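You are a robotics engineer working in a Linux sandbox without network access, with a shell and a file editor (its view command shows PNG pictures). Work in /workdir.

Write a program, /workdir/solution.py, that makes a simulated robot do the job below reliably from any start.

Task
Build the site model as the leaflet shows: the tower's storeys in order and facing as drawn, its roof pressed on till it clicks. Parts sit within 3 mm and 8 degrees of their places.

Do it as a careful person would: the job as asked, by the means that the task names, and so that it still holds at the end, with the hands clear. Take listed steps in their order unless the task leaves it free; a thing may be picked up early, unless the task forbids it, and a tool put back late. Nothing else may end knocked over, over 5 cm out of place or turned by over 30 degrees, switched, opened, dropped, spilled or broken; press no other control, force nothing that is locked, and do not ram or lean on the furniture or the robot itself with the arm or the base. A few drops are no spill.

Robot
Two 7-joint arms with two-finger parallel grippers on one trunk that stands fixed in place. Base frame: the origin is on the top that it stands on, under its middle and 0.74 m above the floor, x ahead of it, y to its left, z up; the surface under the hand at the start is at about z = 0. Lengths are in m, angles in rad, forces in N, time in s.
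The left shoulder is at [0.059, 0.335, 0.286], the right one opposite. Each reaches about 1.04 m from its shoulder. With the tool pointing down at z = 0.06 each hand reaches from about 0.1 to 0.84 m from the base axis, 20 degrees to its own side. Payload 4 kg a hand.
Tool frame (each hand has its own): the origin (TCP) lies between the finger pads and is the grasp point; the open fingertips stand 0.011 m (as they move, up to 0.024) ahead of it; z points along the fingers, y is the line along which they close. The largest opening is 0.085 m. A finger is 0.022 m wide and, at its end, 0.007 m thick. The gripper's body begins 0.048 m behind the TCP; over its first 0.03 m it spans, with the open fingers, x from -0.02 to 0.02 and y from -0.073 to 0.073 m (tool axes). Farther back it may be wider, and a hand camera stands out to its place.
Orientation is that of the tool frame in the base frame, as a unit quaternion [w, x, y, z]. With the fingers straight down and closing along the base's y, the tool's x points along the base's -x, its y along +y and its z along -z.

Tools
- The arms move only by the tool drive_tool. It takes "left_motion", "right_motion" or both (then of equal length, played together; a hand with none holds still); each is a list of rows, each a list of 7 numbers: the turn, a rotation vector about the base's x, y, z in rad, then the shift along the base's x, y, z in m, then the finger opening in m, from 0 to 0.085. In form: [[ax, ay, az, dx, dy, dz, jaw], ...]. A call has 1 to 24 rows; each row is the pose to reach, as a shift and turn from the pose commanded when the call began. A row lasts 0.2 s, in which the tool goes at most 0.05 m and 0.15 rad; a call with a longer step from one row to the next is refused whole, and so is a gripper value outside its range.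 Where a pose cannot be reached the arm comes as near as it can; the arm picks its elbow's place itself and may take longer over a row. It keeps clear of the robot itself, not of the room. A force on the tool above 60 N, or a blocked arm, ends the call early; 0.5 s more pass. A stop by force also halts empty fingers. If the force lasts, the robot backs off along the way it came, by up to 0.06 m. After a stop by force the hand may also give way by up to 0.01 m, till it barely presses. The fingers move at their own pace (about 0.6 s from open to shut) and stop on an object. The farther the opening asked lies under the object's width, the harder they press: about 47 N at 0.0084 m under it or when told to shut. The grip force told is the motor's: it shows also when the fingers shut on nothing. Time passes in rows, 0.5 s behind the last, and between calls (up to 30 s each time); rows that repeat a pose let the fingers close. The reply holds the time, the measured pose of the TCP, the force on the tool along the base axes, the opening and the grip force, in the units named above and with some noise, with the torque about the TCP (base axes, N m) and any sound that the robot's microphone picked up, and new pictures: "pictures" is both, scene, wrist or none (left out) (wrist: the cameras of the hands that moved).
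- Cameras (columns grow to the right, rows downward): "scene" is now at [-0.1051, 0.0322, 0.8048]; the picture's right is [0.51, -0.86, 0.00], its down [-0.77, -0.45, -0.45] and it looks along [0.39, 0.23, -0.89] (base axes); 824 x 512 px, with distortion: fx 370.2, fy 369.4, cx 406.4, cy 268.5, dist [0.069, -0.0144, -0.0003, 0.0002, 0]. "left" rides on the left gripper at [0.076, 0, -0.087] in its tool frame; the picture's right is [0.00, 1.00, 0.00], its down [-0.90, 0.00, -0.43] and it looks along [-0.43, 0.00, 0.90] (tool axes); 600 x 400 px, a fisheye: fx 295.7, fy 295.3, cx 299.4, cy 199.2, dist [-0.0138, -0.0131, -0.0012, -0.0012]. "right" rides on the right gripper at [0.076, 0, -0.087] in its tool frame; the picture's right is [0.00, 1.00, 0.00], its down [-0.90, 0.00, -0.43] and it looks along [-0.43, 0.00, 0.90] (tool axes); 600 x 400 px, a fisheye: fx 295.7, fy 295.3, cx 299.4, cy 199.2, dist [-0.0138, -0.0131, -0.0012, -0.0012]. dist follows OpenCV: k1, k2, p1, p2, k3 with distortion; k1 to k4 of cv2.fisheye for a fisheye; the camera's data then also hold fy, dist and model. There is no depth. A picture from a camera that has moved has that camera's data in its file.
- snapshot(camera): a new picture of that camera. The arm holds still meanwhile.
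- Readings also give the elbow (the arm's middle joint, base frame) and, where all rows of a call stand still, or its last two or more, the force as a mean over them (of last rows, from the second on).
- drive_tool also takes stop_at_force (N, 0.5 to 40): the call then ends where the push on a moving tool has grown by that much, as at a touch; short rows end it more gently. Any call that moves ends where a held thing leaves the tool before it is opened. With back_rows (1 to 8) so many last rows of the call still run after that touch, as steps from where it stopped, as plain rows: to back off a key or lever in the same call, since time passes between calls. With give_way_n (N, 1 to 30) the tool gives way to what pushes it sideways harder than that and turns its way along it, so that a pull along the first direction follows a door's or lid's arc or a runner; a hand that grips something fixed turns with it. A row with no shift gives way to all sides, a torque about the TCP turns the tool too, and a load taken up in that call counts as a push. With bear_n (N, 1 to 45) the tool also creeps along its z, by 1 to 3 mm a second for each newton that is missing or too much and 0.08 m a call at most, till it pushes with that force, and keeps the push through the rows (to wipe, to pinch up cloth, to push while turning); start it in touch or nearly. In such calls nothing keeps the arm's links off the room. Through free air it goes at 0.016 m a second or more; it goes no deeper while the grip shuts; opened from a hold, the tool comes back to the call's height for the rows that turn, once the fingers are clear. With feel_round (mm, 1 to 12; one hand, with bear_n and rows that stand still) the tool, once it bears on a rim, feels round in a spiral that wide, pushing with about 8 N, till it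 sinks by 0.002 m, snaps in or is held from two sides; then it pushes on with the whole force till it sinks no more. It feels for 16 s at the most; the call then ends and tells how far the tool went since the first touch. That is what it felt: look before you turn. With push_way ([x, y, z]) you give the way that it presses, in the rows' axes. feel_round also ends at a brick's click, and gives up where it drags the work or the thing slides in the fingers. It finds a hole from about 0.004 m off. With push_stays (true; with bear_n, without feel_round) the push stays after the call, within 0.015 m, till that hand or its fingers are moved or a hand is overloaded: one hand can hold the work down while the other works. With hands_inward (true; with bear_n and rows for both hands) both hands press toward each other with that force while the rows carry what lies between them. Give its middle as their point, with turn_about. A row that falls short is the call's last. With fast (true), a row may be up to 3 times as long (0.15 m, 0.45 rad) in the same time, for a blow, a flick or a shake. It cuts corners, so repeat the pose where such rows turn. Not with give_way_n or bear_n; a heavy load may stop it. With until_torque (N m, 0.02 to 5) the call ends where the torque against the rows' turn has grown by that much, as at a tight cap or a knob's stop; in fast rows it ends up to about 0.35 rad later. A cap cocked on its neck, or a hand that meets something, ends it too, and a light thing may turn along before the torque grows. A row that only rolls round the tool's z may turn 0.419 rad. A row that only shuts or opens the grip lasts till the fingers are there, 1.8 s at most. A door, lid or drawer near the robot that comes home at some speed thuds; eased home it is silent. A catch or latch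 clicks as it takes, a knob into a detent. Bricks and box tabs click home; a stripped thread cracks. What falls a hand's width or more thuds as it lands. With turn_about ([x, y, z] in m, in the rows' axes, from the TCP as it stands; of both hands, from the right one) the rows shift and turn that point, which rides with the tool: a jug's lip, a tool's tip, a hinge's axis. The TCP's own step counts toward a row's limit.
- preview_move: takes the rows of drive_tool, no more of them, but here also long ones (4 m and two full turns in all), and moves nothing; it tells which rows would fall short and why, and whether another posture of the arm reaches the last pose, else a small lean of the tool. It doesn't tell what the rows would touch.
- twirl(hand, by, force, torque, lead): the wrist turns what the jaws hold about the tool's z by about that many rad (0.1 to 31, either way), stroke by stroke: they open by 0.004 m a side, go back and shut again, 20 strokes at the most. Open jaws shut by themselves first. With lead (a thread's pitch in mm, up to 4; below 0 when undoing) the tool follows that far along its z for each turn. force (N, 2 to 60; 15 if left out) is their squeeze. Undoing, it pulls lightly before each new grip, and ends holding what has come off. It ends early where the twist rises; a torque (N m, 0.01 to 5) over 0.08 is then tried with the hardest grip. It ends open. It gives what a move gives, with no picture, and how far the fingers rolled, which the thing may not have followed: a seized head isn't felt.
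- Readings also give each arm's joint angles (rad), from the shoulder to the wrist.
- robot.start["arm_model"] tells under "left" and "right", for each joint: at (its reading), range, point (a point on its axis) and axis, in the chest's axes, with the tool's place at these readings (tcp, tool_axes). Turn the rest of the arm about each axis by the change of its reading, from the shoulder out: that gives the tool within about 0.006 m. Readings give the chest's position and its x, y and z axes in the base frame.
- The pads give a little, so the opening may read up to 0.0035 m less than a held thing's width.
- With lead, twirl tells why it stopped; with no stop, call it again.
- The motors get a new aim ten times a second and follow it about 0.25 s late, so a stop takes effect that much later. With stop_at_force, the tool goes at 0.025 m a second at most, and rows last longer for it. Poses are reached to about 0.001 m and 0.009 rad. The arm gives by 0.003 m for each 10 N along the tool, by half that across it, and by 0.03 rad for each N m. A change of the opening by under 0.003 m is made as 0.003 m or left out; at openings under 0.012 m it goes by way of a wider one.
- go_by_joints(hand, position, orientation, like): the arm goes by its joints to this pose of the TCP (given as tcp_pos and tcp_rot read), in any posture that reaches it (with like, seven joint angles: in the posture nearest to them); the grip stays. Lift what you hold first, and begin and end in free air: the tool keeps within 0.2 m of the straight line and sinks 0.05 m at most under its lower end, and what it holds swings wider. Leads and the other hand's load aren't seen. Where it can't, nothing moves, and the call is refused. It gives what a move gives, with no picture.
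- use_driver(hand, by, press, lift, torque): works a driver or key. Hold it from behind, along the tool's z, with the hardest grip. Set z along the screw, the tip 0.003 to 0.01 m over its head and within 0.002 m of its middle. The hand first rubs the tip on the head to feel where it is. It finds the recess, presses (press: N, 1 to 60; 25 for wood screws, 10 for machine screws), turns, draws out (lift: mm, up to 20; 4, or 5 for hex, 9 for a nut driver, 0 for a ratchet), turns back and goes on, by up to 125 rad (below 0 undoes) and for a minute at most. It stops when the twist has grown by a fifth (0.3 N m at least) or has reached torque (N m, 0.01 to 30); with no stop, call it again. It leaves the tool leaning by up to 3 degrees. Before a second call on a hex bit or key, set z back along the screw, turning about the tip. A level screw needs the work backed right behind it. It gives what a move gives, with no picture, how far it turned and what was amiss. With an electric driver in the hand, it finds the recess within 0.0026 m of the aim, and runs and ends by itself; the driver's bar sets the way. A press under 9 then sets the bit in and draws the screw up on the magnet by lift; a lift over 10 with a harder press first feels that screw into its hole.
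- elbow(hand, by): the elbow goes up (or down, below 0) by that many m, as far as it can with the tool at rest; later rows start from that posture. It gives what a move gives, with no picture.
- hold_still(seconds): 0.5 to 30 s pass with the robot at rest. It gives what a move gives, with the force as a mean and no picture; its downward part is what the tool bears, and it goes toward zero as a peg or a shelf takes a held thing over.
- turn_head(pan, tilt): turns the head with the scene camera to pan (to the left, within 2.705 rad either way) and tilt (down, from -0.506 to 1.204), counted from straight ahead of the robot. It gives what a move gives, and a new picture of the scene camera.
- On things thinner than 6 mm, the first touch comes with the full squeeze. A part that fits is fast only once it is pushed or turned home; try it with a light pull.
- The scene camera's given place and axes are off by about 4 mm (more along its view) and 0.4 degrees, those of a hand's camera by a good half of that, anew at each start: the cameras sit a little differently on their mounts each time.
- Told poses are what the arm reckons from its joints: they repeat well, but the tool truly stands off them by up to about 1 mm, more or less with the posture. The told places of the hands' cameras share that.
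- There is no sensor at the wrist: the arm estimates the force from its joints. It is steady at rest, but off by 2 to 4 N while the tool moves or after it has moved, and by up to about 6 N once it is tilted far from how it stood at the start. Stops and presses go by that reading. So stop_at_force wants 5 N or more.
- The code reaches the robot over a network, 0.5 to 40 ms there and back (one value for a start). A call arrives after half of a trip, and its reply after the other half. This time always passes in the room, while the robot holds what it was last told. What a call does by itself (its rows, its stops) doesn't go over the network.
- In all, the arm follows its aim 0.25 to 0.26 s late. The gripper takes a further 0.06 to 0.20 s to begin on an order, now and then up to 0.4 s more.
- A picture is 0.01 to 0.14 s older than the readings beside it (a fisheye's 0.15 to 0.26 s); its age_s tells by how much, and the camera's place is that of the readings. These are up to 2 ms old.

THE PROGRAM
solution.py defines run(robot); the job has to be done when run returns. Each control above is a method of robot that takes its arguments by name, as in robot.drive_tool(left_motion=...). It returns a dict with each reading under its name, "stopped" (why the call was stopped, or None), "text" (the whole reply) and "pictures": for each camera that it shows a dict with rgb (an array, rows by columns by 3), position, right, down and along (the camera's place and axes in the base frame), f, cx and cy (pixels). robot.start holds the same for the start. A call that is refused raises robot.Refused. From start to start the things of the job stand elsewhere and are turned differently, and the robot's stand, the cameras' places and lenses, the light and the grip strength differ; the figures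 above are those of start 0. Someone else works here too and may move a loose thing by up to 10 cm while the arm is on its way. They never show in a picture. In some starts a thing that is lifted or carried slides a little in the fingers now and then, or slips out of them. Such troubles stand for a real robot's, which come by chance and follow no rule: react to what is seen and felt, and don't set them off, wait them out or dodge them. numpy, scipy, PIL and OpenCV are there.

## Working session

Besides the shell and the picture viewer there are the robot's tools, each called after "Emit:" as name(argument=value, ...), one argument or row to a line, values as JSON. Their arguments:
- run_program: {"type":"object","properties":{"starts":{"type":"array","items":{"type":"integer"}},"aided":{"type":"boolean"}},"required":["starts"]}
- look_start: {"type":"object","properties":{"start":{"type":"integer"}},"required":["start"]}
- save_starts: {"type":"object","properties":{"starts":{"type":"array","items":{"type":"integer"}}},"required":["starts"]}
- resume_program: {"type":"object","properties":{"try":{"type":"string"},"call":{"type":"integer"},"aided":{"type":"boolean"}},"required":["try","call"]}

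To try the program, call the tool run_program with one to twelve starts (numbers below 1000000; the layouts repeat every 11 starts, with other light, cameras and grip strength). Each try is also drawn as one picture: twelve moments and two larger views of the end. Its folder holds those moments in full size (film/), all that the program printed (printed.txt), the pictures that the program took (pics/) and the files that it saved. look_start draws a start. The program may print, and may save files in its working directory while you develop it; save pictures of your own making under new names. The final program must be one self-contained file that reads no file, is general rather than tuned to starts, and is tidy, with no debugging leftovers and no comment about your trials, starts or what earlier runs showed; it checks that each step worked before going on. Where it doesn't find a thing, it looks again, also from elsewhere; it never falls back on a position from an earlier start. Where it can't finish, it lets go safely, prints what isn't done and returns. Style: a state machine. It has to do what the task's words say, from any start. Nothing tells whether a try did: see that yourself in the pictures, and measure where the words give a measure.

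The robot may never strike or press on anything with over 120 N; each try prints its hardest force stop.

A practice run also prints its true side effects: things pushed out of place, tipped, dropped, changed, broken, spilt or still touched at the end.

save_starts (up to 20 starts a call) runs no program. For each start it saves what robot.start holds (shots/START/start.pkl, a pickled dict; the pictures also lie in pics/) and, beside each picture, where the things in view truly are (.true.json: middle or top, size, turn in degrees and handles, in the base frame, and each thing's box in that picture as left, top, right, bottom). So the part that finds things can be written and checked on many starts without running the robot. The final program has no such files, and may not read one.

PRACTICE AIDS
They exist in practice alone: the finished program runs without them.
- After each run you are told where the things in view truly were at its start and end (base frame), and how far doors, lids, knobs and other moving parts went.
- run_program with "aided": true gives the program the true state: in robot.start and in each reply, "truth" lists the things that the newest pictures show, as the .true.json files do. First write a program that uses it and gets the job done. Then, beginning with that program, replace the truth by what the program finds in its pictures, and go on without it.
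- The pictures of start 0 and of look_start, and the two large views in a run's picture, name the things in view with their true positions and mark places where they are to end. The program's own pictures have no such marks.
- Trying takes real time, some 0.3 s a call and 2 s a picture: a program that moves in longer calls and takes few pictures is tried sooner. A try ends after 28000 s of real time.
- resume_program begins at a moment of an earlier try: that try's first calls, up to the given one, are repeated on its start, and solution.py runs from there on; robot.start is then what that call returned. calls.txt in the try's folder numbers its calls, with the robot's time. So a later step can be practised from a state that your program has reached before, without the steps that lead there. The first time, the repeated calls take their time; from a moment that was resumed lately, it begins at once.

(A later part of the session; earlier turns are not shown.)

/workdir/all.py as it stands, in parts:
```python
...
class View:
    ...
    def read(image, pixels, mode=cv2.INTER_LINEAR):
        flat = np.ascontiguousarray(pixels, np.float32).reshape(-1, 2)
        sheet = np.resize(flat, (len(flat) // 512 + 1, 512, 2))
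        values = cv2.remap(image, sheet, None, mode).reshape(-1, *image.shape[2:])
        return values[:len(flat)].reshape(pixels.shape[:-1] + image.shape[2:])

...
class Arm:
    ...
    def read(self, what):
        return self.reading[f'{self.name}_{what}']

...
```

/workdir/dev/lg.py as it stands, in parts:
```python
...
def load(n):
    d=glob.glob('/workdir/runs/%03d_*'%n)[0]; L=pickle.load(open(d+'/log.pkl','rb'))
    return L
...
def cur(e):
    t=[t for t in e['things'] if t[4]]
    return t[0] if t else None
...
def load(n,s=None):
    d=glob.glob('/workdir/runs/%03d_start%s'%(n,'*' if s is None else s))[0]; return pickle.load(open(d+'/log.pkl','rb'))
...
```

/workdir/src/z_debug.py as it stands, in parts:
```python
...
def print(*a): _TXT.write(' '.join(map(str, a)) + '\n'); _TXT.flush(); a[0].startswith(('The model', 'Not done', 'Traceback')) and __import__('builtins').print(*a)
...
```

```bash
cd /workdir && cat src/a_geometry.py src/d_fit.py src/e_hand.py
```

```text
from functools import cached_property
from itertools import combinations, product

import cv2
import numpy as np
from scipy.optimize import least_squares
from scipy.spatial import ConvexHull
from scipy.spatial.transform import Rotation

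MM = 1e-3
DEG = np.pi / 180
X, Y, Z = np.eye(3)


# ------------------------------------------------------------------ geometry

def turn(vector):
    """Rotation matrix (or matrices) of a rotation vector."""
    return Rotation.from_rotvec(vector).as_matrix()


def turn_vector(matrix):
    return Rotation.from_matrix(matrix).as_rotvec()


def frame(place=(0, 0, 0), axes=np.eye(3)):
    """Homogeneous pose (or poses)."""
    place, axes = np.asarray(place, float), np.asarray(axes, float)
    pose = np.zeros(np.broadcast_shapes(place.shape[:-1], axes.shape[:-2]) + (4, 4))
    pose[..., :3, :3], pose[..., :3, 3], pose[..., 3, 3] = axes, place, 1
    return pose


def inverse(pose):
    back = np.swapaxes(pose[..., :3, :3], -1, -2)
    return frame(-(back @ pose[..., :3, 3:])[..., 0], back)


def carry(pose, points):
    """Points of a body, brought to where the body stands."""
    points = np.asarray(points, float)
    if points.ndim == 1:
        return pose[..., :3, :3] @ points + pose[..., :3, 3]
    return points @ np.swapaxes(pose[..., :3, :3], -1, -2) + pose[..., None, :3, 3]


def shifted(pose, shift):
    return frame(pose[..., :3, 3] + shift, pose[..., :3, :3])


def nudged(pose, step):
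    """The pose after a shift step[:3] and a turn step[3:] about its own origin."""
    return frame(pose[:3, 3] + step[:3], turn(step[3:]) @ pose[:3, :3])


def difference(pose, origin):
    """The step with which nudged() brings origin to pose."""
    return np.r_[pose[:3, 3] - origin[:3, 3], turn_vector(pose[:3, :3] @ origin[:3, :3].T)]


def levelled(pose, z):
    """The pose set level, at the height z."""
    return frame((*pose[:2, 3], z), turn(Z * np.arctan2(pose[1, 0], pose[0, 0])))


def unit(vectors):
    return vectors / (np.linalg.norm(vectors, axis=-1, keepdims=True) + 1e-12)


def spread(shift, angle):
    """Covariance of a pose from its deviations in mm and degrees."""
    return np.diag(np.r_[np.ones(3) * shift * MM, np.ones(3) * angle * DEG] ** 2)


def box(xs, ys, zs):
    return np.array([(x, y, z) for x in xs for y in ys for z in zs], float)


def ring(radius, z, centre=(0, 0), sides=32):
    angle = np.arange(sides) * 2 * np.pi / sides
    return np.c_[centre[0] + radius * np.cos(angle), centre[1] + radius * np.sin(angle), np.full(sides, z)]


def lathe(profile, centre=(0, 0), sides=32):
    return np.vstack([ring(radius, z, centre, sides) for radius, z in profile])


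def patch(xs, ys, z):
    return np.array([(xs[0], ys[0], z), (xs[1], ys[0], z), (xs[1], ys[1], z), (xs[0], ys[1], z)], float)


def along(start, end, pitch):
    """Evenly spread points between two ends, about pitch apart."""
    count = max(1, int(round(np.linalg.norm(end - start) / pitch)))
    return start + (end - start) * ((np.arange(count) + 0.5) / count)[:, None]


# ------------------------------------------------------------------ fitting shapes to pictures

class Outline:
    """The edges of a shape that a view should show: where they lie and which way is across them."""

    def __init__(self, view, shape, pose, others=()):
        axes = pose[:3, :3]
        eye = carry(inverse(pose), view.eye)
        ray = unit(shape.edge_at - eye)
        facing = -np.einsum('nkj,nj->nk', shape.edge_faces, ray)
        rim = (facing[:, 0] > 0) != (facing[:, 1] > 0)
        keep = rim | ((shape.edge_kind != Shape.SMOOTH) & (facing.min(1) > 0.2))
        keep[keep] = view.inside(view.project(carry(pose, shape.edge_at[keep])), 5)
        keep[keep] = ~shape.hides(eye, shape.edge_at[keep] + 0.4 * MM * shape.edge_out[keep])
        square = np.cross(shape.edge_way, ray)
        across = np.where((shape.edge_kind == Shape.SMOOTH)[:, None],
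                          shape.edge_out - ray * (shape.edge_out * ray).sum(1, keepdims=True),
                          square * np.sign((square * shape.edge_out).sum(1, keepdims=True) + 1e-12))
        across = unit(across) @ axes.T
        points = carry(pose, shape.edge_at)
        pixel = np.linalg.norm(points - view.eye, axis=1) / view.lens['f']
        for side in (-2, 2):
            keep[keep] = ~view.blocked((points + side * pixel[:, None] * across)[keep], others)
        self.local, self.points, self.across, self.pixel = (a[keep] for a in (shape.edge_at, points, across, pixel))
        self.colour, self.rim, self.mark = shape.edge_colour[keep], rim[keep], shape.edge_kind[keep] == Shape.MARK
        self.weight = np.minimum(1, (shape.edge_length * np.linalg.norm(square, axis=1) / pixel)[keep] / 5)
        self.weight[~self.rim & ~self.mark] *= 0.5
        self.slope = np.c_[self.across, np.cross(self.points - pose[:3, 3], self.across)] / self.pixel[:, None]

    def measure(self, view, leeway):
        """For each edge point: how many pixels outward its edge truly is, and how sure that is."""
        start = view.project(self.points)
        way = view.project(self.points + self.across * self.pixel[:, None]) - start
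        way[np.abs(way) > 5] = 0
        reach = np.ceil(2.2 * leeway.max()) + 3
        steps = np.arange(-reach, reach + 0.1, 0.5)
        track = start[:, None] + steps[:, None] * way[:, None]
        beside = way[:, None, ::-1] * (1, -1)
        line = sum(view.read(view.rgb, track + k * beside, cv2.INTER_CUBIC) for k in (-1.2, 0, 1.2)) / (3 * view.white)
        change = line[:, 6:-2] - line[:, 2:-6]
        rise = np.linalg.norm(change, axis=2)
        strength = np.maximum(rise / (0.25 + line[:, 4:-4].mean(2)) - 0.03, 0)
        trust = strength / (strength + 0.12) * self._likeness(view, track, change.sum(2))
        trust *= view.inside(track[:, 4:-4], 2)
        peak = (rise >= np.roll(rise, 1, 1)) & (rise > np.roll(rise, -1, 1))
        peak[:, [0, -1]] = False
        best = np.argmax(peak * trust * np.exp(-0.5 * (steps[4:-4] / leeway[:, None]) ** 2), axis=1)
        rows, best = np.arange(len(best)), np.clip(best, 1, rise.shape[1] - 2)
        before, top, after = rise[rows, best - 1], rise[rows, best], rise[rows, best + 1]
        offset = steps[4:-4][best] + np.clip(0.25 * (before - after) / np.minimum(before - 2 * top + after, -1e-9), -0.3, 0.3)
        brighter = np.tanh(4 * change[rows, best].mean(1) / (line[rows, best + 4].mean(1) + 0.1))
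        return offset, (peak * trust)[rows, best], brighter

    def _likeness(self, view, track, brightening):
        """How well the colours on the two sides of each spot suit the edge that is sought."""
        like = np.ones_like(brightening)
        shade = 0.5 * ramp(view.read(view.light, track[:, :-8]), 0.3, 0.15) * (brightening > 0)
        for colour in set(self.colour):
            rows = self.colour == colour
            if colour in ('dark', 'hole'):
                like[rows] = np.where(brightening[rows] > 0, 1, 0.3 * (colour == 'hole'))
                continue
            paint = view.read(view.paint(colour), track[rows])
            inner, outer = paint[:, :-8], paint[:, 8:]
            if colour in ('white', 'grey'):
                like[rows] = 0.1 + 0.9 * inner
            else:
                border = (self.rim | self.mark)[rows, None]
                like[rows] = 0.08 + 0.92 * np.maximum(inner, shade[rows]) * np.where(border, 1 - 0.75 * outer, outer)
        return like


class Estimate:
    """A pose with its covariance; match is the share of the edges that were found where they should be."""

    def __init__(self, pose, cov, match=0.0, support=0.0):
        self.pose, self.cov, self.match, self.support = pose, cov, match, support

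    @property
    def upright(self):
        return self.pose[2, 2] > 0.85

    def moved(self, change):
        """The same estimate, told in another frame."""
        both = np.kron(np.eye(2), change[:3, :3])
        return Estimate(change @ self.pose, both @ self.cov @ both.T, self.match, self.support)

    def loosened(self, cov):
        return Estimate(self.pose, self.cov + cov, self.match, self.support)


def fit(views, shape, prior, others=()):
    """Refine a pose on the edges that the views show."""
    known = np.zeros((7, 7))
    known[:6, :6], known[6, 6] = np.linalg.inv(prior.cov), 1 / 0.3 ** 2
    pose, bleed = prior.pose, 0.0
    for narrowing in (1, 0.7, 0.45, 0.3, 0.15, 0):
        found = []
        for view in views:
            edges = Outline(view, shape, pose, others)
            if edges.weight.sum() > 2:
                doubt = np.sqrt(np.einsum('ni,ij,nj->n', edges.slope, prior.cov, edges.slope))
                leeway = np.maximum(np.minimum(doubt, 12) * narrowing, 1.2)
                offset, trust, brighter = edges.measure(view, leeway)
                found.append((offset, trust, leeway, edges.weight, np.c_[edges.slope, -brighter]))
        if not found:
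            return Estimate(prior.pose, prior.cov)
        offset, trust, leeway, length, slope = map(np.concatenate, zip(*found))
        step, pull = np.r_[np.zeros(6), bleed], known @ np.r_[difference(prior.pose, pose), 0]
        for scale in (1.0, 0.7, 0.5, 0.4):
            weight = length * trust / (1 + ((offset - slope @ step) / (scale * leeway)) ** 2) / (0.6 * leeway) ** 2
            total = known + slope.T @ (slope * weight[:, None])
            step = np.linalg.solve(total, slope.T @ (weight * offset) + pull)
        pose, bleed = nudged(pose, step[:6]), step[6]
    support = (length * ramp(trust, 0.1, 0.4) * ramp(np.abs(offset - slope @ step), 1.5, 0.7)).sum()
    return Estimate(pose, np.linalg.inv(total)[:6, :6], support / length.sum(), support)


def fill(views, shape, poses):
    """For each pose, how well the colours of the shape's visible faces agree with the views (1 is perfect)."""
    stride = slice(None, None, max(1, len(shape.skin_at) // 500))
    at, normals, colours = shape.skin_at[stride], shape.skin_normal[stride], shape.skin_colour[stride]
    agreed, best = np.zeros(len(poses)), np.zeros(len(poses))
    for view in views:
        facing = np.maximum(unit(carry(inverse(poses), view.eye) - shape.middle) @ normals.T, 0)
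        for colour in set(colours):
            rows, columns = np.nonzero(facing * (colours == colour) > 0.1)
            pixels = view.project(carry(poses, at[colours == colour])[rows, np.cumsum(colours == colour)[columns] - 1])
            agreed += np.bincount(rows, facing[rows, columns] * view.read(view.evidence(colour), pixels), len(poses))
            best += np.bincount(rows, facing[rows, columns] * view.read(view.free(), pixels), len(poses)) * {
                'white': 0.15, 'grey': 0.1, 'dark': 0.5, 'hole': 0.5, 'lime': 2}.get(colour, 1)
    return agreed, best


def calibrate(views, estimates):
    """How the hand's camera truly sits on its mount, and the plate's pose, from several fits of the plate."""
    seen = [inverse(view.pose) @ estimate.pose for view, estimate in zip(views, estimates)]
    weights = [np.linalg.cholesky(np.linalg.inv(estimate.cov + spread(0.4, 0.1))).T for estimate in estimates]
    first = estimates[0].pose

    def misfit(x):
        mount, plate = nudged(np.eye(4), x[:6]), nudged(first, x[6:])
        return np.concatenate([w @ difference(view.told @ mount @ pose, plate) for view, pose, w in zip(views, seen, weights)]
                              + [x[:3] / (3 * MM), x[3:6] / (0.35 * DEG), plate[:2, 2] / (0.1 * DEG),
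                                 [(plate[2, 3] - PLATE_TOP) / (0.6 * MM)]])

    best = least_squares(misfit, np.zeros(12), x_scale=MM, loss='soft_l1', f_scale=2).x
    return nudged(np.eye(4), best[:6]), nudged(first, best[6:])


# ------------------------------------------------------------------ room for the hand

class Blocks:
    """Rounded boxes: poses, half sizes of their cores, and the radii by which the cores are padded."""

    def __init__(self, poses, halves, radii):
        self.poses, self.halves, self.radii = poses, halves, radii

    @classmethod
    def of(cls, xs, ys, zs, radius=0.0, pose=np.eye(4)):
        """One block from its outer measures in mm."""
        low, high = np.sort([xs, ys, zs], axis=1).T * MM
        halves = np.maximum((high - low) / 2 - radius * MM, 0)
        return cls((pose @ frame((low + high) / 2))[None], halves[None], np.array([radius * MM]))

    @classmethod
    def rod(cls, start, end, radius):
        """Capsules between points, in m."""
        start, end = np.atleast_2d(start, end)
        way = unit(end - start + 1e-9)
        side = unit(np.cross(way, (0.36, 0.48, 0.8)))
        poses = frame((start + end) / 2, np.stack([side, np.cross(way, side), way], -1))
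        return cls(poses, np.linalg.norm(end - start, axis=1)[:, None] / 2 * Z, np.ones(len(start)) * radius)

    def __add__(self, other):
        return Blocks(np.concatenate([self.poses, other.poses]), np.concatenate([self.halves, other.halves]),
                      np.concatenate([self.radii, other.radii]))

    def __getitem__(self, rows):
        return Blocks(self.poses[rows], self.halves[rows], self.radii[rows])

    def at(self, pose, margin=0.0):
        """The blocks at one pose, or at each of many, padded by a margin."""
        poses = (pose[..., None, :, :] @ self.poses).reshape(-1, 4, 4)
        copies = len(poses) // len(self.poses)
        return Blocks(poses, np.tile(self.halves, (copies, 1)), np.tile(self.radii, copies) + margin)

    def gaps(self, other, far=0.03):
        """For each block a lower bound of its distance to the other blocks, far at the most."""
        gaps = np.full(len(self.poses), far, float)
        size = np.linalg.norm(self.halves, axis=1) + self.radii
        for pose, half, radius in zip(other.poses, other.halves, other.radii):
            middle = (self.poses[:, :3, 3] - pose[:3, 3]) @ pose[:3, :3]
            outward = middle - np.clip(middle, -half, half)
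            near = np.flatnonzero(np.linalg.norm(outward, axis=1) - size - radius < gaps)
            if len(near) == 0:
                continue
            own = np.swapaxes(self.poses[near, :3, :3], 1, 2) @ pose[:3, :3]
            middle, halves = middle[near], self.halves[near]
            reach = np.clip(-np.einsum('nij,nj->ni', own, middle), -halves, halves)
            nearest = middle + np.einsum('ni,nij->nj', reach, own)
            ways = unit(np.concatenate([
                own, np.broadcast_to(np.eye(3), own.shape), np.cross(own[:, :, None], np.eye(3)).reshape(-1, 9, 3) + 1e-9,
                outward[near, None] + 1e-9, (nearest - np.clip(nearest, -half, half))[:, None] + 1e-9], axis=1))
            apart = (np.abs(np.einsum('nkj,nj->nk', ways, middle)) - np.abs(ways) @ half
                     - np.einsum('nki,ni->nk', np.abs(ways @ np.swapaxes(own, 1, 2)), halves))
            gaps[near] = np.minimum(gaps[near], apart.max(1) - self.radii[near] - radius)
        return gaps

    def shape(self, colour='dark'):
        corners = box((-1, 1), (-1, 1), (-1, 1))
        return Shape([(colour, carry(pose, corners * (half + radius)) / MM)
                      for pose, half, radius in zip(self.poses, self.halves, self.radii)], pitch=30)


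def clearance(blocks, poses, obstacles, far=0.03):
    """The room between the blocks and the obstacles at each of the poses."""
    if len(poses) == 0:
        return np.zeros(0)
    return blocks.at(poses).gaps(obstacles, far).reshape(len(poses), -1).min(1)


def lowest(blocks, poses):
    """The height of the blocks' lowest point at each of the poses."""
    placed = blocks.at(poses)
    bottoms = placed.poses[:, 2, 3] - (np.abs(placed.poses[:, 2, :3]) * placed.halves).sum(1) - placed.radii
    return bottoms.reshape(len(poses), -1).min(1)


WIDEST = 0.085
CAMERA = np.array([0.076, 0, -0.087])


def fingertip(opening):
    """How far the fingertips stand ahead of the TCP; they advance as the fingers close."""
    return np.sqrt(57.5 ** 2 - (opening / MM / 2 - 5.7) ** 2) * MM - 0.033


def hand_blocks(opening):
    """The hand in its tool frame: first the four blocks of the fingertips, then linkage, body and camera."""
    inner, tip = opening / MM / 2, fingertip(opening) / MM

    def link(start, end, width, thickness):
        way = np.subtract(end, start)
        pose = frame(np.r_[0, start] * MM, turn(-X * np.arctan2(*way)))
        return Blocks.of((-width / 2, width / 2), (-thickness / 2, thickness / 2), (-5, np.hypot(*way) + 5), 3, pose)

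    swing = np.arctan2(37, 44) - np.arctan2(inner - 5.7, tip + 33) - 0.12
    crank = (30.6 + 31.7 * np.cos(swing), -83.5 + 31.7 * np.sin(swing))
    tips = Blocks.of((-11, 11), (inner, inner + 8), (tip - 38, tip)) + Blocks.of(
        (-11, 11), (inner + 4, inner + 14), (tip - 40, tip - 5), 2)
    links = (link((13, -77.5), (inner + 7.5, tip - 44.5), 39, 12) + link(crank, (inner + 25.5, tip - 51), 30, 14)
             + link((inner + 8, tip - 42), (inner + 25, tip - 50), 28, 14) + link((30.6, -83.5), crank, 30, 16))
    mirror = frame(axes=turn(Z * np.pi))
    return (tips + tips.at(mirror) + links + links.at(mirror)
            + Blocks.of((-20, 20), (-19, 19), (-80, -50), 2) + Blocks.of((-32, 32), (-22, 22), (-100, -59), 2)
            + Blocks.of((-33, 33), (-40, 40), (-112, -70), 12)
            + Blocks.of((-40, 40), (-42, 42), (-170, -80), 38) + Blocks.of((-57, -25), (-17, 17), (-121, -83), 2)
            + Blocks.of((61, 100), (-15, 15), (-117, -78), 4) + Blocks.of((30, 75), (-12, 12), (-125, -100), 2)
            + Blocks.of((20, 83), (-47, 47), (-173, -129), 10) + Blocks.rod(-0.17 * Z, -0.31 * Z, 0.048))


def hand_shape(opening):
    """What of the hand its own camera sees."""
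    return hand_blocks(opening)[:14].at(np.eye(4), MM * np.r_[0, 1, 0, np.ones(11)]).shape()
```

```bash
cd /workdir && cat src/i_find.py; sed -n 60,169p src/b_kit.py
```

```text
# ------------------------------------------------------------------ finding things

def spots(views, colour, xs, ys, z, size):
    """Places on a level at which the views show a patch of a colour, the clearest first."""
    cell = 0.004
    grid = np.stack(np.meshgrid(np.arange(*xs, cell), np.arange(*ys, cell), [z], indexing='ij'), -1)[:, :, 0]
    shares = []
    for view in views:
        pixels = view.project(grid)
        share = cv2.GaussianBlur(view.read(view.paint(colour) * view.free(), pixels), (0, 0), 0.3 * size / cell)
        shares.append(share)
    shares = np.sort(shares, axis=0)[::-1][:3]
    share = shares.mean(0).astype(np.float32)
    reach = int(size / cell) | 1
    peaks = (share == cv2.dilate(share, np.ones((reach, reach)))) & (shares[0] > 0.2)
    return grid[peaks][np.argsort(-share[peaks])]


def best_fits(views, shape, poses, covs, others=(), count=3, apart=0.25):
    """Fit the shape from the few poses whose colours agree best with the views; the best fit comes first."""
    agreed, _ = fill(views, shape, poses)
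    fits, open_ = [], agreed > 0.6 * agreed.max()
    while open_.any() and len(fits) < count:
        k = np.argmax(np.where(open_, agreed, -np.inf))
        estimate = fit(views, shape, Estimate(poses[k], covs[k]), others)
        fits.append(rated(views, shape, estimate))
        open_ &= ((np.linalg.norm(poses[:, :3, :3] - poses[k, :3, :3], axis=(1, 2)) > apart)
                  | (np.abs(poses[:, 2, 3] - poses[k, 2, 3]) > 4 * MM))
    return fits


def rated(views, shape, estimate):
    agreed, possible = fill(views, shape, estimate.pose[None])
    estimate.agreed, estimate.colour = agreed[0], agreed[0] / max(possible[0], 1e-9)
    return estimate


def best_of(fits):
    """The fit that explains the most colour and has its edges in the right places; in doubt, an upright one."""
    most = max([estimate.agreed for estimate in fits] + [1e-9])
    return max(fits, key=lambda each: each.match + 0.6 * each.agreed / most + 0.15 * each.upright, default=None)


def find_plate(views, shape, others=()):
    """The plate, wherever the views show it, or None."""
    fits = []
    for spot in spots(views, 'river', (-0.1, 0.8), (-0.8, 0.8), PLATE_TOP, 0.1)[:5]:
        bearings = turn(np.arange(0, 360, 10)[:, None] * DEG * Z)
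        offsets = box(np.arange(-60, 61, 10), (-6, 4, 14), (0,)) * MM
        poses = frame(spot + offsets @ np.swapaxes(bearings, 1, 2), bearings[:, None]).reshape(-1, 4, 4)
        covs = np.broadcast_to(spread((8, 8, 4), (0.7, 0.7, 4)), (len(poses), 6, 6))
        fits += best_fits(views, shape, poses, covs, others, count=1)
    best = best_of(fits)
    return best if best and best.match > 0.3 and best.colour > 0.3 and best.support > 30 else None


class Bench:
    """The table with the board and the plate on it, and what stands around them."""

    LEAN = 28 * DEG
    STRIPS = np.arange(-0.5, 0.51, 0.1)

    def __init__(self, plate):
        self.plate = plate
        self.board = plate.pose @ frame(np.array([37, 0, -PLATE_SIZE[2]]) * MM)
        self.feet = np.full(len(self.STRIPS), BOARD_SIZE[0] / 2 * MM + 0.025)

    @property
    def table(self):
        return self.board[2, 3] - BOARD_SIZE[2] * MM

    def _leaflet_frames(self, feet, strip):
        return self.board @ frame(np.stack(np.broadcast_arrays(feet, strip, -BOARD_SIZE[2] * MM), 1), turn(Y * self.LEAN))

    def off_plate(self, point):
        """How far a point lies beyond the plate's edge, as seen from above."""
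        return (np.abs(carry(inverse(self.plate.pose), point)[:2]) - np.array(PLATE_SIZE[:2]) / 2 * MM).max()

    def off_board(self, points):
        """How far points lie beyond the board's edges, along its x and y."""
        return np.abs(carry(inverse(self.board), points)[..., :2]) - np.array(BOARD_SIZE[:2]) / 2 * MM

    def measure(self, views, others):
        self.board = fit(views, board_shape(), Estimate(self.board, spread((8, 8, 0.3), (0.05, 0.05, 2))), others).pose
        self._measure_leaflets(views)

    def _measure_leaflets(self, views):
        """Find, strip by strip, at which distance the print on the leaning leaflets agrees between the views."""
        feet = BOARD_SIZE[0] / 2 * MM + np.arange(0.01, 0.16, 0.002)
        sheet = box((0,), np.linspace(-0.05, 0.05, 26), np.linspace(0.01, 0.17, 36))
        prints = [cv2.GaussianBlur(view.rgb.min(2), (0, 0), 1.5) - cv2.GaussianBlur(view.rgb.min(2), (0, 0), 8)
                  for view in views]
        found = np.full(len(self.STRIPS), np.inf)
        for k, strip in enumerate(self.STRIPS):
            points = carry(self._leaflet_frames(feet, strip), sheet)
            pixels = [view.project(points) for view in views]
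            seen = [view.read(view.free(), at) for view, at in zip(views, pixels)]
            ink = [view.read(image, at) for view, image, at in zip(views, prints, pixels)]
            agreement, weight = np.zeros(len(feet)), 0.0
            for a, b in combinations(range(len(views)), 2):
                both = seen[a] * seen[b]
                if both.mean() > 0.3:
                    agreement += both.mean() * (both * ink[a] * ink[b]).sum(1) / np.sqrt(
                        (both * ink[a] ** 2).sum(1) * (both * ink[b] ** 2).sum(1) + 1e-6)
                    weight += both.mean()
            if weight and agreement.max() / weight > 0.4:
                found[k] = feet[np.argmax(agreement)]
        if np.isfinite(found).any():
            self.feet = np.where(np.isfinite(found), found, found.min())

    def open_ground(self, point):
        """Whether a part could lie there: not in a leaflet's picture, nor beyond the trays."""
        x, y, _ = carry(inverse(self.board), point)
        return abs(y) < 0.56 and x < self.feet[np.argmin(np.abs(self.STRIPS - y))]

    def supports(self, point):
        """What a part near a point may rest on: (its lean, the height of its lowest point, whether that is sure)."""
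        level = np.eye(3)
        on_plate, beyond, local = self.off_plate(point), self.off_board(point), carry(inverse(self.board), point)
        options = [(level, self.plate.pose[2, 3] + 3 * MM, False)] if on_plate < 0.012 else []
        if on_plate > -0.02 and beyond.max() < 0.015:
            options.append((level, self.board[2, 3], True))
        if on_plate > -0.02 and beyond.max() > -0.015:
            options.append((level, self.table, True))
        for k in np.flatnonzero((beyond > -0.015) & (beyond.max() < 0.045) & (on_plate > -0.02)):
            edge = np.cross(Z, self.board[:3, k] * np.sign(local[k]))
            options += [(turn(edge * lean * DEG), self.table, False) for lean in (11, 22)]
        return options

    def sunk(self, points):
        """How deep a body, given by points on its edges, lies in table or board; below 0 it floats."""
        in_board = np.minimum(self.board[2, 3] - points[:, 2], -self.off_board(points).max(1))
        return np.maximum(self.table - points[:, 2], in_board).max()

    def small_blocks(self):
        blocks = (Blocks.of((-900, 900), (-1200, 1200), (-100, -BOARD_SIZE[2]))
                  + Blocks.of((-125, 125), (-330, 330), (-BOARD_SIZE[2], 0)))
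        for y in (-165, -220, -275):
            blocks += Blocks.of((-105, -90), (y - 8, y + 8), (0, 9.5))
        return blocks.at(self.board) + plate_blocks().at(self.plate.pose)

    def large_blocks(self):
        """The leaflets, the trays and the side walls."""
        blocks = Blocks.of((-7, 60), (-55, 55), (-30, 312)).at(self._leaflet_frames(self.feet, self.STRIPS))
        for side in (-1, 1):
            blocks += Blocks.of((-10, 400), (side * 490, side * 760), (-20, 62), 0, self.board)
            blocks += Blocks.of((-600, 600), (side * 765, side * 900), (-20, 1500), 0, self.board)
        return blocks


def find_part(views, kind, spot, bench, others, guesses=()):
    """The part of a kind that the views show near a spot, or None. Guesses are estimates to try as well."""
    fits = [rated(views, kind.shape, fit(views, kind.shape, guess, others)) for guess in guesses]
    offsets = box(np.arange(-15, 16, 5), np.arange(-15, 16, 5), (0,)) * MM
    for rests in (kind.rests[:1], kind.rests[1:]):
        poses, covs = [], []
        for rest, (lean, floor, sure) in product(rests, bench.supports(spot)):
            upright = rest[2, 2] > 0.99
            if upright and not kind.steady and lean[2, 2] < 1:
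                continue
            bearings = np.arange(0, 360 / len(kind.twins) if upright else 360, 10 if upright else 15)
            axes = lean @ turn(bearings[:, None] * DEG * Z) @ rest
            poses.append(kind.lying(axes[:, None], *(spot + offsets).T[:2], floor).reshape(-1, 4, 4))
            cov = spread((4, 4, 1), (1, 1, 7)) if sure and upright else spread((4, 4, 3), (7, 7, 8))
            covs.append(np.broadcast_to(cov, (len(poses[-1]), 6, 6)))
        fits += best_fits(views, kind.shape, np.concatenate(poses), np.concatenate(covs), others, count=5)
        best = best_of(fits)
        if best and best.match > 0.66 and best.colour > 0.55:
            break
    best = best and settled(views, kind.shape, best, bench, others)
    return best if best and best.match > 0.42 and best.colour > 0.3 and best.support > 8 else None


def settled(views, shape, estimate, bench, others):
    """One picture tells distance poorly: let the part rest on its support, if that fits about as well."""
    middle, sunk = carry(estimate.pose, shape.middle), bench.sunk(carry(estimate.pose, shape.edge_at))
    if abs(sunk) < MM or bench.off_plate(middle) < 0:
        return estimate
    sight = unit(middle - views[0].eye)
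    resting = Estimate(shifted(estimate.pose, sight * sunk / min(sight[2], -0.5)), spread((2, 2, 0.3), (1, 1, 3)))
    again = rated(views, shape, fit(views, shape, resting, others))
    return again if again.match > estimate.match - 0.15 else estimate
            points = along(start + margin, end - margin, pitch)
            for point in points:
                yield point, way, (normal, normal), np.cross(way, normal), length / len(points), self.MARK, colour

    @staticmethod
    def _solid_skin(colour, hull, marks, pitch):
        corners = hull.points[hull.simplices]
        areas = np.linalg.norm(np.cross(corners[:, 1] - corners[:, 0], corners[:, 2] - corners[:, 0]), axis=1) / 2
        ticks = np.arange(0.5, areas.sum() / pitch ** 2) * pitch ** 2
        face = np.searchsorted(np.cumsum(areas), ticks)
        depth = np.sqrt((np.cumsum(areas)[face] - ticks) / areas[face])[:, None]
        side = (np.arange(len(face)) * 0.618034 % 1)[:, None]
        a, b, c = corners[face].transpose(1, 0, 2)
        points = a + depth * (b - a + side * (c - b))
        colours = np.full(len(points), colour, object)
        for mark_colour, outline in marks:
            sides = np.roll(outline, -1, 0) - outline
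            normal = unit(np.cross(sides[0], sides[1]))
            inside = (np.einsum('nkj,kj->nk', points[:, None] - outline, np.cross(sides, normal)) < 0).all(1)
            colours[inside & (np.abs((points - outline[0]) @ normal) < MM)] = mark_colour
        return zip(points, hull.equations[face, :3], colours)

    def hides(self, eye, points):
        """Which of the points (body frame) lie behind the body as seen from the eye."""
        hidden = np.zeros(len(points), bool)
        for planes in self.planes:
            at_eye = planes[:, :3] @ eye + planes[:, 3] + 0.15 * MM
            at_point = points @ planes[:, :3].T + planes[:, 3] + 0.15 * MM
            crossing = at_eye / (at_eye - at_point + 1e-15)
            enters = np.where((at_eye > 0) & (at_point <= 0), crossing, 0).max(1)
            leaves = np.where((at_eye <= 0) & (at_point > 0), crossing, 1).min(1)
            hidden |= (enters < leaves) & ~((at_eye > 0) & (at_point > 0)).any(1)
        return hidden


def window(facing, wall, left, right, low, high):
    """A pane in the upright wall that faces the given way (degrees), wall mm from the middle."""
    pane = np.array([(wall, left, low), (wall, right, low), (wall, right, high), (wall, left, high)])
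    return 'dark', pane @ turn(Z * facing * DEG).T


def storey_shape(colour, width, hole, terrace):
    marks = [('hole', patch((hole - 9.35, hole + 9.35), (-7.33, 7.33), 22)),
             ('hole', patch((hole - 9.35, hole + 9.35), (-7.33, 7.33), 0)[::-1])]
    if terrace:
        marks.append(('lime', patch((12, 25.7), (-17.8, 17.8), 22.1)))
    for facing in (0, 90, 180, 270):
        wall, side = (width / 2, 58) if facing % 180 else (29, width)
        middles, half = (np.arange(-3, 4) * 8.0, 3.0) if side == 58 else (np.arange(-2.5, 3) * 6.9, 2.65)
        for middle in middles:
            left, right = np.clip((middle - half, middle + half), 2.1 - side / 2, side / 2 - 2.1)
            marks += [window(facing, wall + 0.1, left, right, *row) for row in ((4.2, 8.8), (13.2, 18))]
    return Shape([(colour, box((-29, 29), (-width / 2, width / 2), (0, 22)))], marks)


def hall_shape():
    body = np.vstack([box((-29, 29), (-18, 18), (0, 23.1)), box((-29, 29), (0,), (36.6,))])
    return Shape([('yellow', body)], [window(facing, 18.1, k * 10.5 - 3, k * 10.5 + 3, 8.4, 19.7)
                                      for facing in (90, 270) for k in range(-2, 3)])


def dome_shape():
    cap = [(23.5, 19.4), (22.8, 24), (21.4, 28), (18.8, 32), (14.6, 36), (8.1, 39.3), (1.5, 41)]
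    return Shape([('white', lathe([(25, 0), (25, 19.4)], sides=48)), ('purple', lathe(cap, sides=40))],
                 [window(facing, 25.1, -2.1, 2.1, 7.6, 16.3) for facing in range(0, 360, 30)])


def bridge_shape():
    arch = [(0, 17), (12, 16.5), (22, 15.1), (30, 13), (35, 9.3), (35, 0)]
    rails = [np.vstack([box((-x, x), ys, (z,)) for x, z in arch]) for ys in ((-9, -6.5), (6.5, 9))]
    holes = [('hole', outline) for x in (-24.1, 24.1)
             for outline in (ring(2.8, 7, (x, 0), 12), ring(2.8, 0, (x, 0), 12)[::-1])]
    return Shape([('pink', solid) for solid in (box((-35, 35), (-6.5, 6.5), (0, 7)), *rails)], holes, pitch=1.6)


def tree_shape():
    crown = [(4, 18), (12, 23.6), (11.9, 35.2), (7.8, 43.9), (1.8, 47.9)]
    return Shape([('brown', lathe([(3, 0), (3, 18)], sides=24)), ('green', lathe(crown, sides=24))], pitch=1.2)


ROOF_TOP = 15


def roof_shape():
    return Shape([('red', box((-17, 17), (-15, 15), (0, ROOF_TOP))),
                  ('white', lathe([(1.8, ROOF_TOP), (1, 34)], sides=12))], pitch=1.5)


# Places on the plate, in mm from the middle of its top; x runs along the river.
CORE, CORE_TOP = (22.0, 57.25), 117.3
HALL_SEAT, DOME_RING, SEAT_TOP = (45.9, -66.5), (-43.4, -85.4), 6.0
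ABUTMENTS, ABUTMENT_TOP, PEG_TOP = ((-45.5, -28.1), (-45.5, 20.15)), 8.9, 15.7
SOCKETS, SOCKET_TOP = ((-5.15, -40.3), (-56.6, 58.35), (-56.6, 100.6)), 8.3
PLATE_SIZE, BOARD_SIZE = (160, 240, 20.2), (250, 660, 8)
PLATE_TOP = (PLATE_SIZE[2] + BOARD_SIZE[2]) * MM


def plate_shape():
    core = np.vstack([box((-7, 7), (-9, 9), (0, CORE_TOP - 3)), box((-5.4, 5.4), (-7.4, 7.4), (CORE_TOP,))])
    solids = [('white', box((-80, 80), (-120, 120), (-0.2, 0))), ('grey', core + (*CORE, 0))]
    solids += [('white', lathe([(7.1, 0), (7.1, SOCKET_TOP)], at, 20)) for at in SOCKETS]
    solids += [('white', box((-9, 9), (-6, 6), (0, ABUTMENT_TOP)) + (*at, 0)) for at in ABUTMENTS]
    marks = [('river', patch((-80, 80), (-14, 6), 0)), ('dark', patch((-27.2, -16), (9.4, 120), 0)),
             ('lime', patch((-75, 9.6), (-115, -21.45), 0)), ('lime', patch((-75, -34.9), (33.4, 115), 0))]
    marks += [('dark', ring(3.33, SOCKET_TOP, at, 12)) for at in SOCKETS]
    return Shape(solids, marks, pitch=3.0)


def board_shape():
    return Shape([('board', box((-125, 125), (-330, 330), (-8, 0)))], pitch=8.0)
```

```bash
cd /workdir && cat dev/lg.py dev/brief.sh dev/ed.py dev/mk.sh; ls runs | tail -8
```

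```text
exec(open('/workdir/dev/dv.py').read())
K=make_kinds(); PS=plate_shape()
def load(n):
    d=glob.glob('/workdir/runs/%03d_*'%n)[0]; L=pickle.load(open(d+'/log.pkl','rb'))
    return L
def view(e):
    p=dict(e['pic']); p['rgb']=cv2.imdecode(p['jpg'],1)
    return View(p,e['mount'],(hand_shape(min(e['opening'],WIDEST)),e['tool']))
def cur(e):
    t=[t for t in e['things'] if t[4]]
    return t[0] if t else None
def lst(L):
    print(' '.join('%d:%s/%s'%(i,e['state'],cur(e)[0][:4] if cur(e) else '') for i,e in enumerate(L)))
def full(e,label='',draw=True,gain=1.0):
    v=view(e); im=np.clip(v.rgb*255*gain,0,255).astype(np.uint8).copy()
    t=cur(e)
    if t and draw:
        for p in v.project(Outline(v,K[t[0]].shape,t[1]).points): cv2.circle(im,(int(p[0]),int(p[1])),0,(255,0,255),-1)
    cv2.putText(im,label+' '+e['state'],(3,13),0,0.5,(255,255,0),1); return im
def zoom(e,size=400,pad=30,draw=True,label=''):
    v=view(e); t=cur(e); P=Outline(v,K[t[0]].shape,t[1]).points
    if len(P)<3: P=carry(t[1],K[t[0]].shape.corners)
    if draw: return overlay(v,P,size,pad=pad,text=label+' '+e['state'])
    u=v.project(P); lo=u.min(0)-pad; hi=u.max(0)+pad; c=(lo+hi)/2; z=size/(hi-lo).max()
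    im=cv2.warpAffine(v.rgb,np.array([[z,0,size/2-z*c[0]],[0,z,size/2-z*c[1]]]),(size,size),flags=cv2.INTER_CUBIC)
    im=np.clip(im*255*min(2.2,0.95/max(0.2,np.percentile(im,98))),0,255).astype(np.uint8); cv2.putText(im,label+' '+e['state'],(3,13),0,0.45,(255,255,0),1); return im
def crop(v,P,size=400,pad=10,pts=None,text=''):
    u=v.project(P); lo=u.min(0)-pad; hi=u.max(0)+pad; c=(lo+hi)/2; z=size/(hi-lo).max()
    M=np.array([[z,0,size/2-z*c[0]],[0,z,size/2-z*c[1]]])
    im=cv2.warpAffine(v.rgb,M,(size,size),flags=cv2.INTER_CUBIC)
    im=np.clip(255*np.clip(im*min(3,0.95/max(0.2,np.percentile(im,98))),0,1)**0.7,0,255).astype(np.uint8)
    if pts is not None and len(pts):
        for p in v.project(pts)@M[:,:2].T+M[:,2]: cv2.circle(im,(int(p[0]*16),int(p[1]*16)),12,(0,255,255),-1,cv2.LINE_AA,4)
    cv2.putText(im,text,(3,13),0,0.45,(255,255,0),1); return im
def plate_in(v,e):
    return fit([v],PS,Estimate(e['plate'],spread((2,2,.8),(.2,.2,1))))
def load(n,s=None):
    d=glob.glob('/workdir/runs/%03d_start%s'%(n,'*' if s is None else s))[0]; return pickle.load(open(d+'/log.pkl','rb'))
def crew_at(e,s):
    st=pickle.load(open(f'/workdir/shots/{s%11}/start.pkl','rb'))
    class R: start=st
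    C=Crew(R); S=C.site; S.kinds=K
    S.bench=Bench(Estimate(e['plate'],spread(.5,.1))); S.bench.board=e['board']; S.bench.feet=e['feet']
    places=[p for st_ in S.steps for p in st_]
    for n,p,pl,h,c,cov in e['things']:
        t=Thing(K[n],Estimate(p,cov)); t.name=n; t.cur=c
        if pl: t.place=min((q for q in places if q.kind==n),key=lambda q:np.linalg.norm((e['plate']@q.pose-p)[:3,3]))
        S.things.append(t)
    def put(a,T):
        a.reading=dict(a.reading); a.reading[a.name+'_tcp_pos']=T[:3,3]; a.reading[a.name+'_tcp_rot']=np.roll(Rotation.from_matrix(T[:3,:3]).as_quat(),1); a.reading[a.name+'_joint angles']=a.chain.solve(T[None])[0][0]
    for a in C.arms:
        a.calibrated=True
        if a.name==e['arm']: put(a,e['tool']); C.arm=a
        else: put(a,C.parking(a))
    return C
#!/bin/sh
# brief.sh rundir: only the notable lines
grep -E "SLID.*SLID|False off|confirm False|~|^[a-zA-Z]|STAGE|examine|recover|search|put_aside|Traceback|Error" $(ls $1/debug.txt $1/printed.txt 2>/dev/null | head -1) | grep -vE "heard: snap|since the first touch|aligning" | uniq | cut -c1-${2:-190}
def sub(f,a,b):
    f='/workdir/src/'+f; s=open(f).read(); assert s.count(a)==1,(f,a,s.count(a)); open(f,'w').write(s.replace(a,b))
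def cut(f,a,b,new):
    f='/workdir/src/'+f; s=open(f).read(); i=s.index(a); j=s.index(b,i) if b else len(s); open(f,'w').write(s[:i]+new+s[j:])
#!/bin/sh
cd /workdir; if [ "$1" = final ]; then cat src/[a-y]_*.py > solution.py; else cat src/[a-z]_*.py > solution.py; fi; python3 -m py_compile solution.py && wc -l solution.py
020_start33
020_start34
020_start35
020_start9
021_start32
021_start36
021_start37
021_start38
```

```bash
cd /workdir && cat > /tmp/t.py <<'E'
exec(open('/workdir/dev/lg.py').read())
L=load(21,36)
for i,e in enumerate(L):
    if e['state']=='align' and cur(e)[0]=='tree':
        print(i); print(e['truth']); break
E
python3 /tmp/t.py | cut -c1-1500; grep -n "SLID" runs/0{17,18,19,20,21}_*/debug.txt | grep -v aligning | cut -c1-150 | head -40
```

```text
41
[{'name': 'orange storey block', 'centre': [0.466, -0.235, 0.016], 'size': [0.058, 0.058, 0.022], 'yaw': 94.0, 'tilt': 10, 'foot_top_z': [0.0, 0.032]}, {'name': 'white storey block', 'centre': [0.247, -0.12, 0.019], 'size': [0.058, 0.042, 0.022], 'yaw': 61.0, 'tilt': 0, 'foot_top_z': [0.008, 0.03]}, {'name': 'teal storey block', 'centre': [0.073, -0.155, 0.011], 'size': [0.058, 0.042, 0.022], 'yaw': 89.0, 'tilt': 0, 'foot_top_z': [0.0, 0.022]}, {'name': 'white storey block', 'centre': [0.477, -0.317, 0.011], 'size': [0.058, 0.042, 0.022], 'yaw': 78.0, 'tilt': 0, 'foot_top_z': [0.0, 0.022]}, {'name': 'blue storey block', 'centre': [0.202, 0.038, 0.017], 'size': [0.058, 0.042, 0.022], 'yaw': 79.0, 'tilt': 11, 'foot_top_z': [0.0, 0.034]}, {'name': 'market hall', 'centre': [0.332, -0.366, 0.048], 'size': [0.058, 0.036, 0.037], 'yaw': 90.0, 'tilt': 0, 'foot_top_z': [0.029, 0.066]}, {'name': 'planetarium dome', 'centre': [0.243, -0.384, 0.05], 'size': [0.05, 0.05, 0.041], 'yaw': 150.0, 'tilt': 0, 'foot_top_z':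 [0.029, 0.07]}, {'name': 'foot bridge', 'centre': [0.241, -0.304, 0.048], 'size': [0.07, 0.018, 0.017], 'yaw': 90.0, 'tilt': 0, 'foot_top_z': [0.039, 0.056]}, {'name': 'model tree', 'centre': [0.074, -0.407, 0.024], 'size': [0.024, 0.024, 0.048], 'yaw': 118.0, 'tilt': 0, 'foot_top_z': [0.0, 0.048]}, {'name': 'model tree', 'centre': [0.123, -0.191, 0.012], 'size': [0.024, 0.024, 0.048], 'yaw': -177.0, 'tilt': 90, 'foot_top_z': [-0.005, 0.029]}, {'name': 'model tree', 'centre':
runs/019_start8/debug.txt:22:    SLID inhand [ 5.3   0.68 -0.67  0.48 16.2  -0.01] m0.86 SLID
runs/019_start8/debug.txt:55:    SLID inhand [-0.3  -0.37  3.53  0.09  2.54  0.05] m0.81 SLID
runs/019_start8/debug.txt:136:    SLID inhand [ 0.54 -0.44  3.48  0.   -1.5   0.21] m0.95 SLID
runs/020_start33/debug.txt:23:    SLID inhand [ 1.52  0.2   8.1  -0.02 -0.73  0.31] m0.83 SLID
runs/020_start35/debug.txt:137:    SLID inhand [ 0.86  0.45  5.21  0.07 -0.68 -0.09] m0.93 SLID
runs/020_start35/debug.txt:174:    SLID inhand [ 0.69 -0.03  7.06  0.16 17.17 -0.13] m0.87 SLID
runs/021_start32/debug.txt:119:    SLID inhand [ 1.28 -0.13  0.92 -0.3   2.22 -0.3 ] m0.84 SLID
runs/021_start36/debug.txt:101:    SLID inhand [-6.76  0.41  6.   -0.06 -9.36  0.04] m0.65 SLID
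runs/021_start36/debug.txt:211:    SLID inhand [ 1.73  0.8   1.93  0.04  5.   -0.12] m0.98 SLIDgrep: runs/017_*/debug.txt: No such file or directory
grep: runs/018_*/debug.txt: No such file or directory
```

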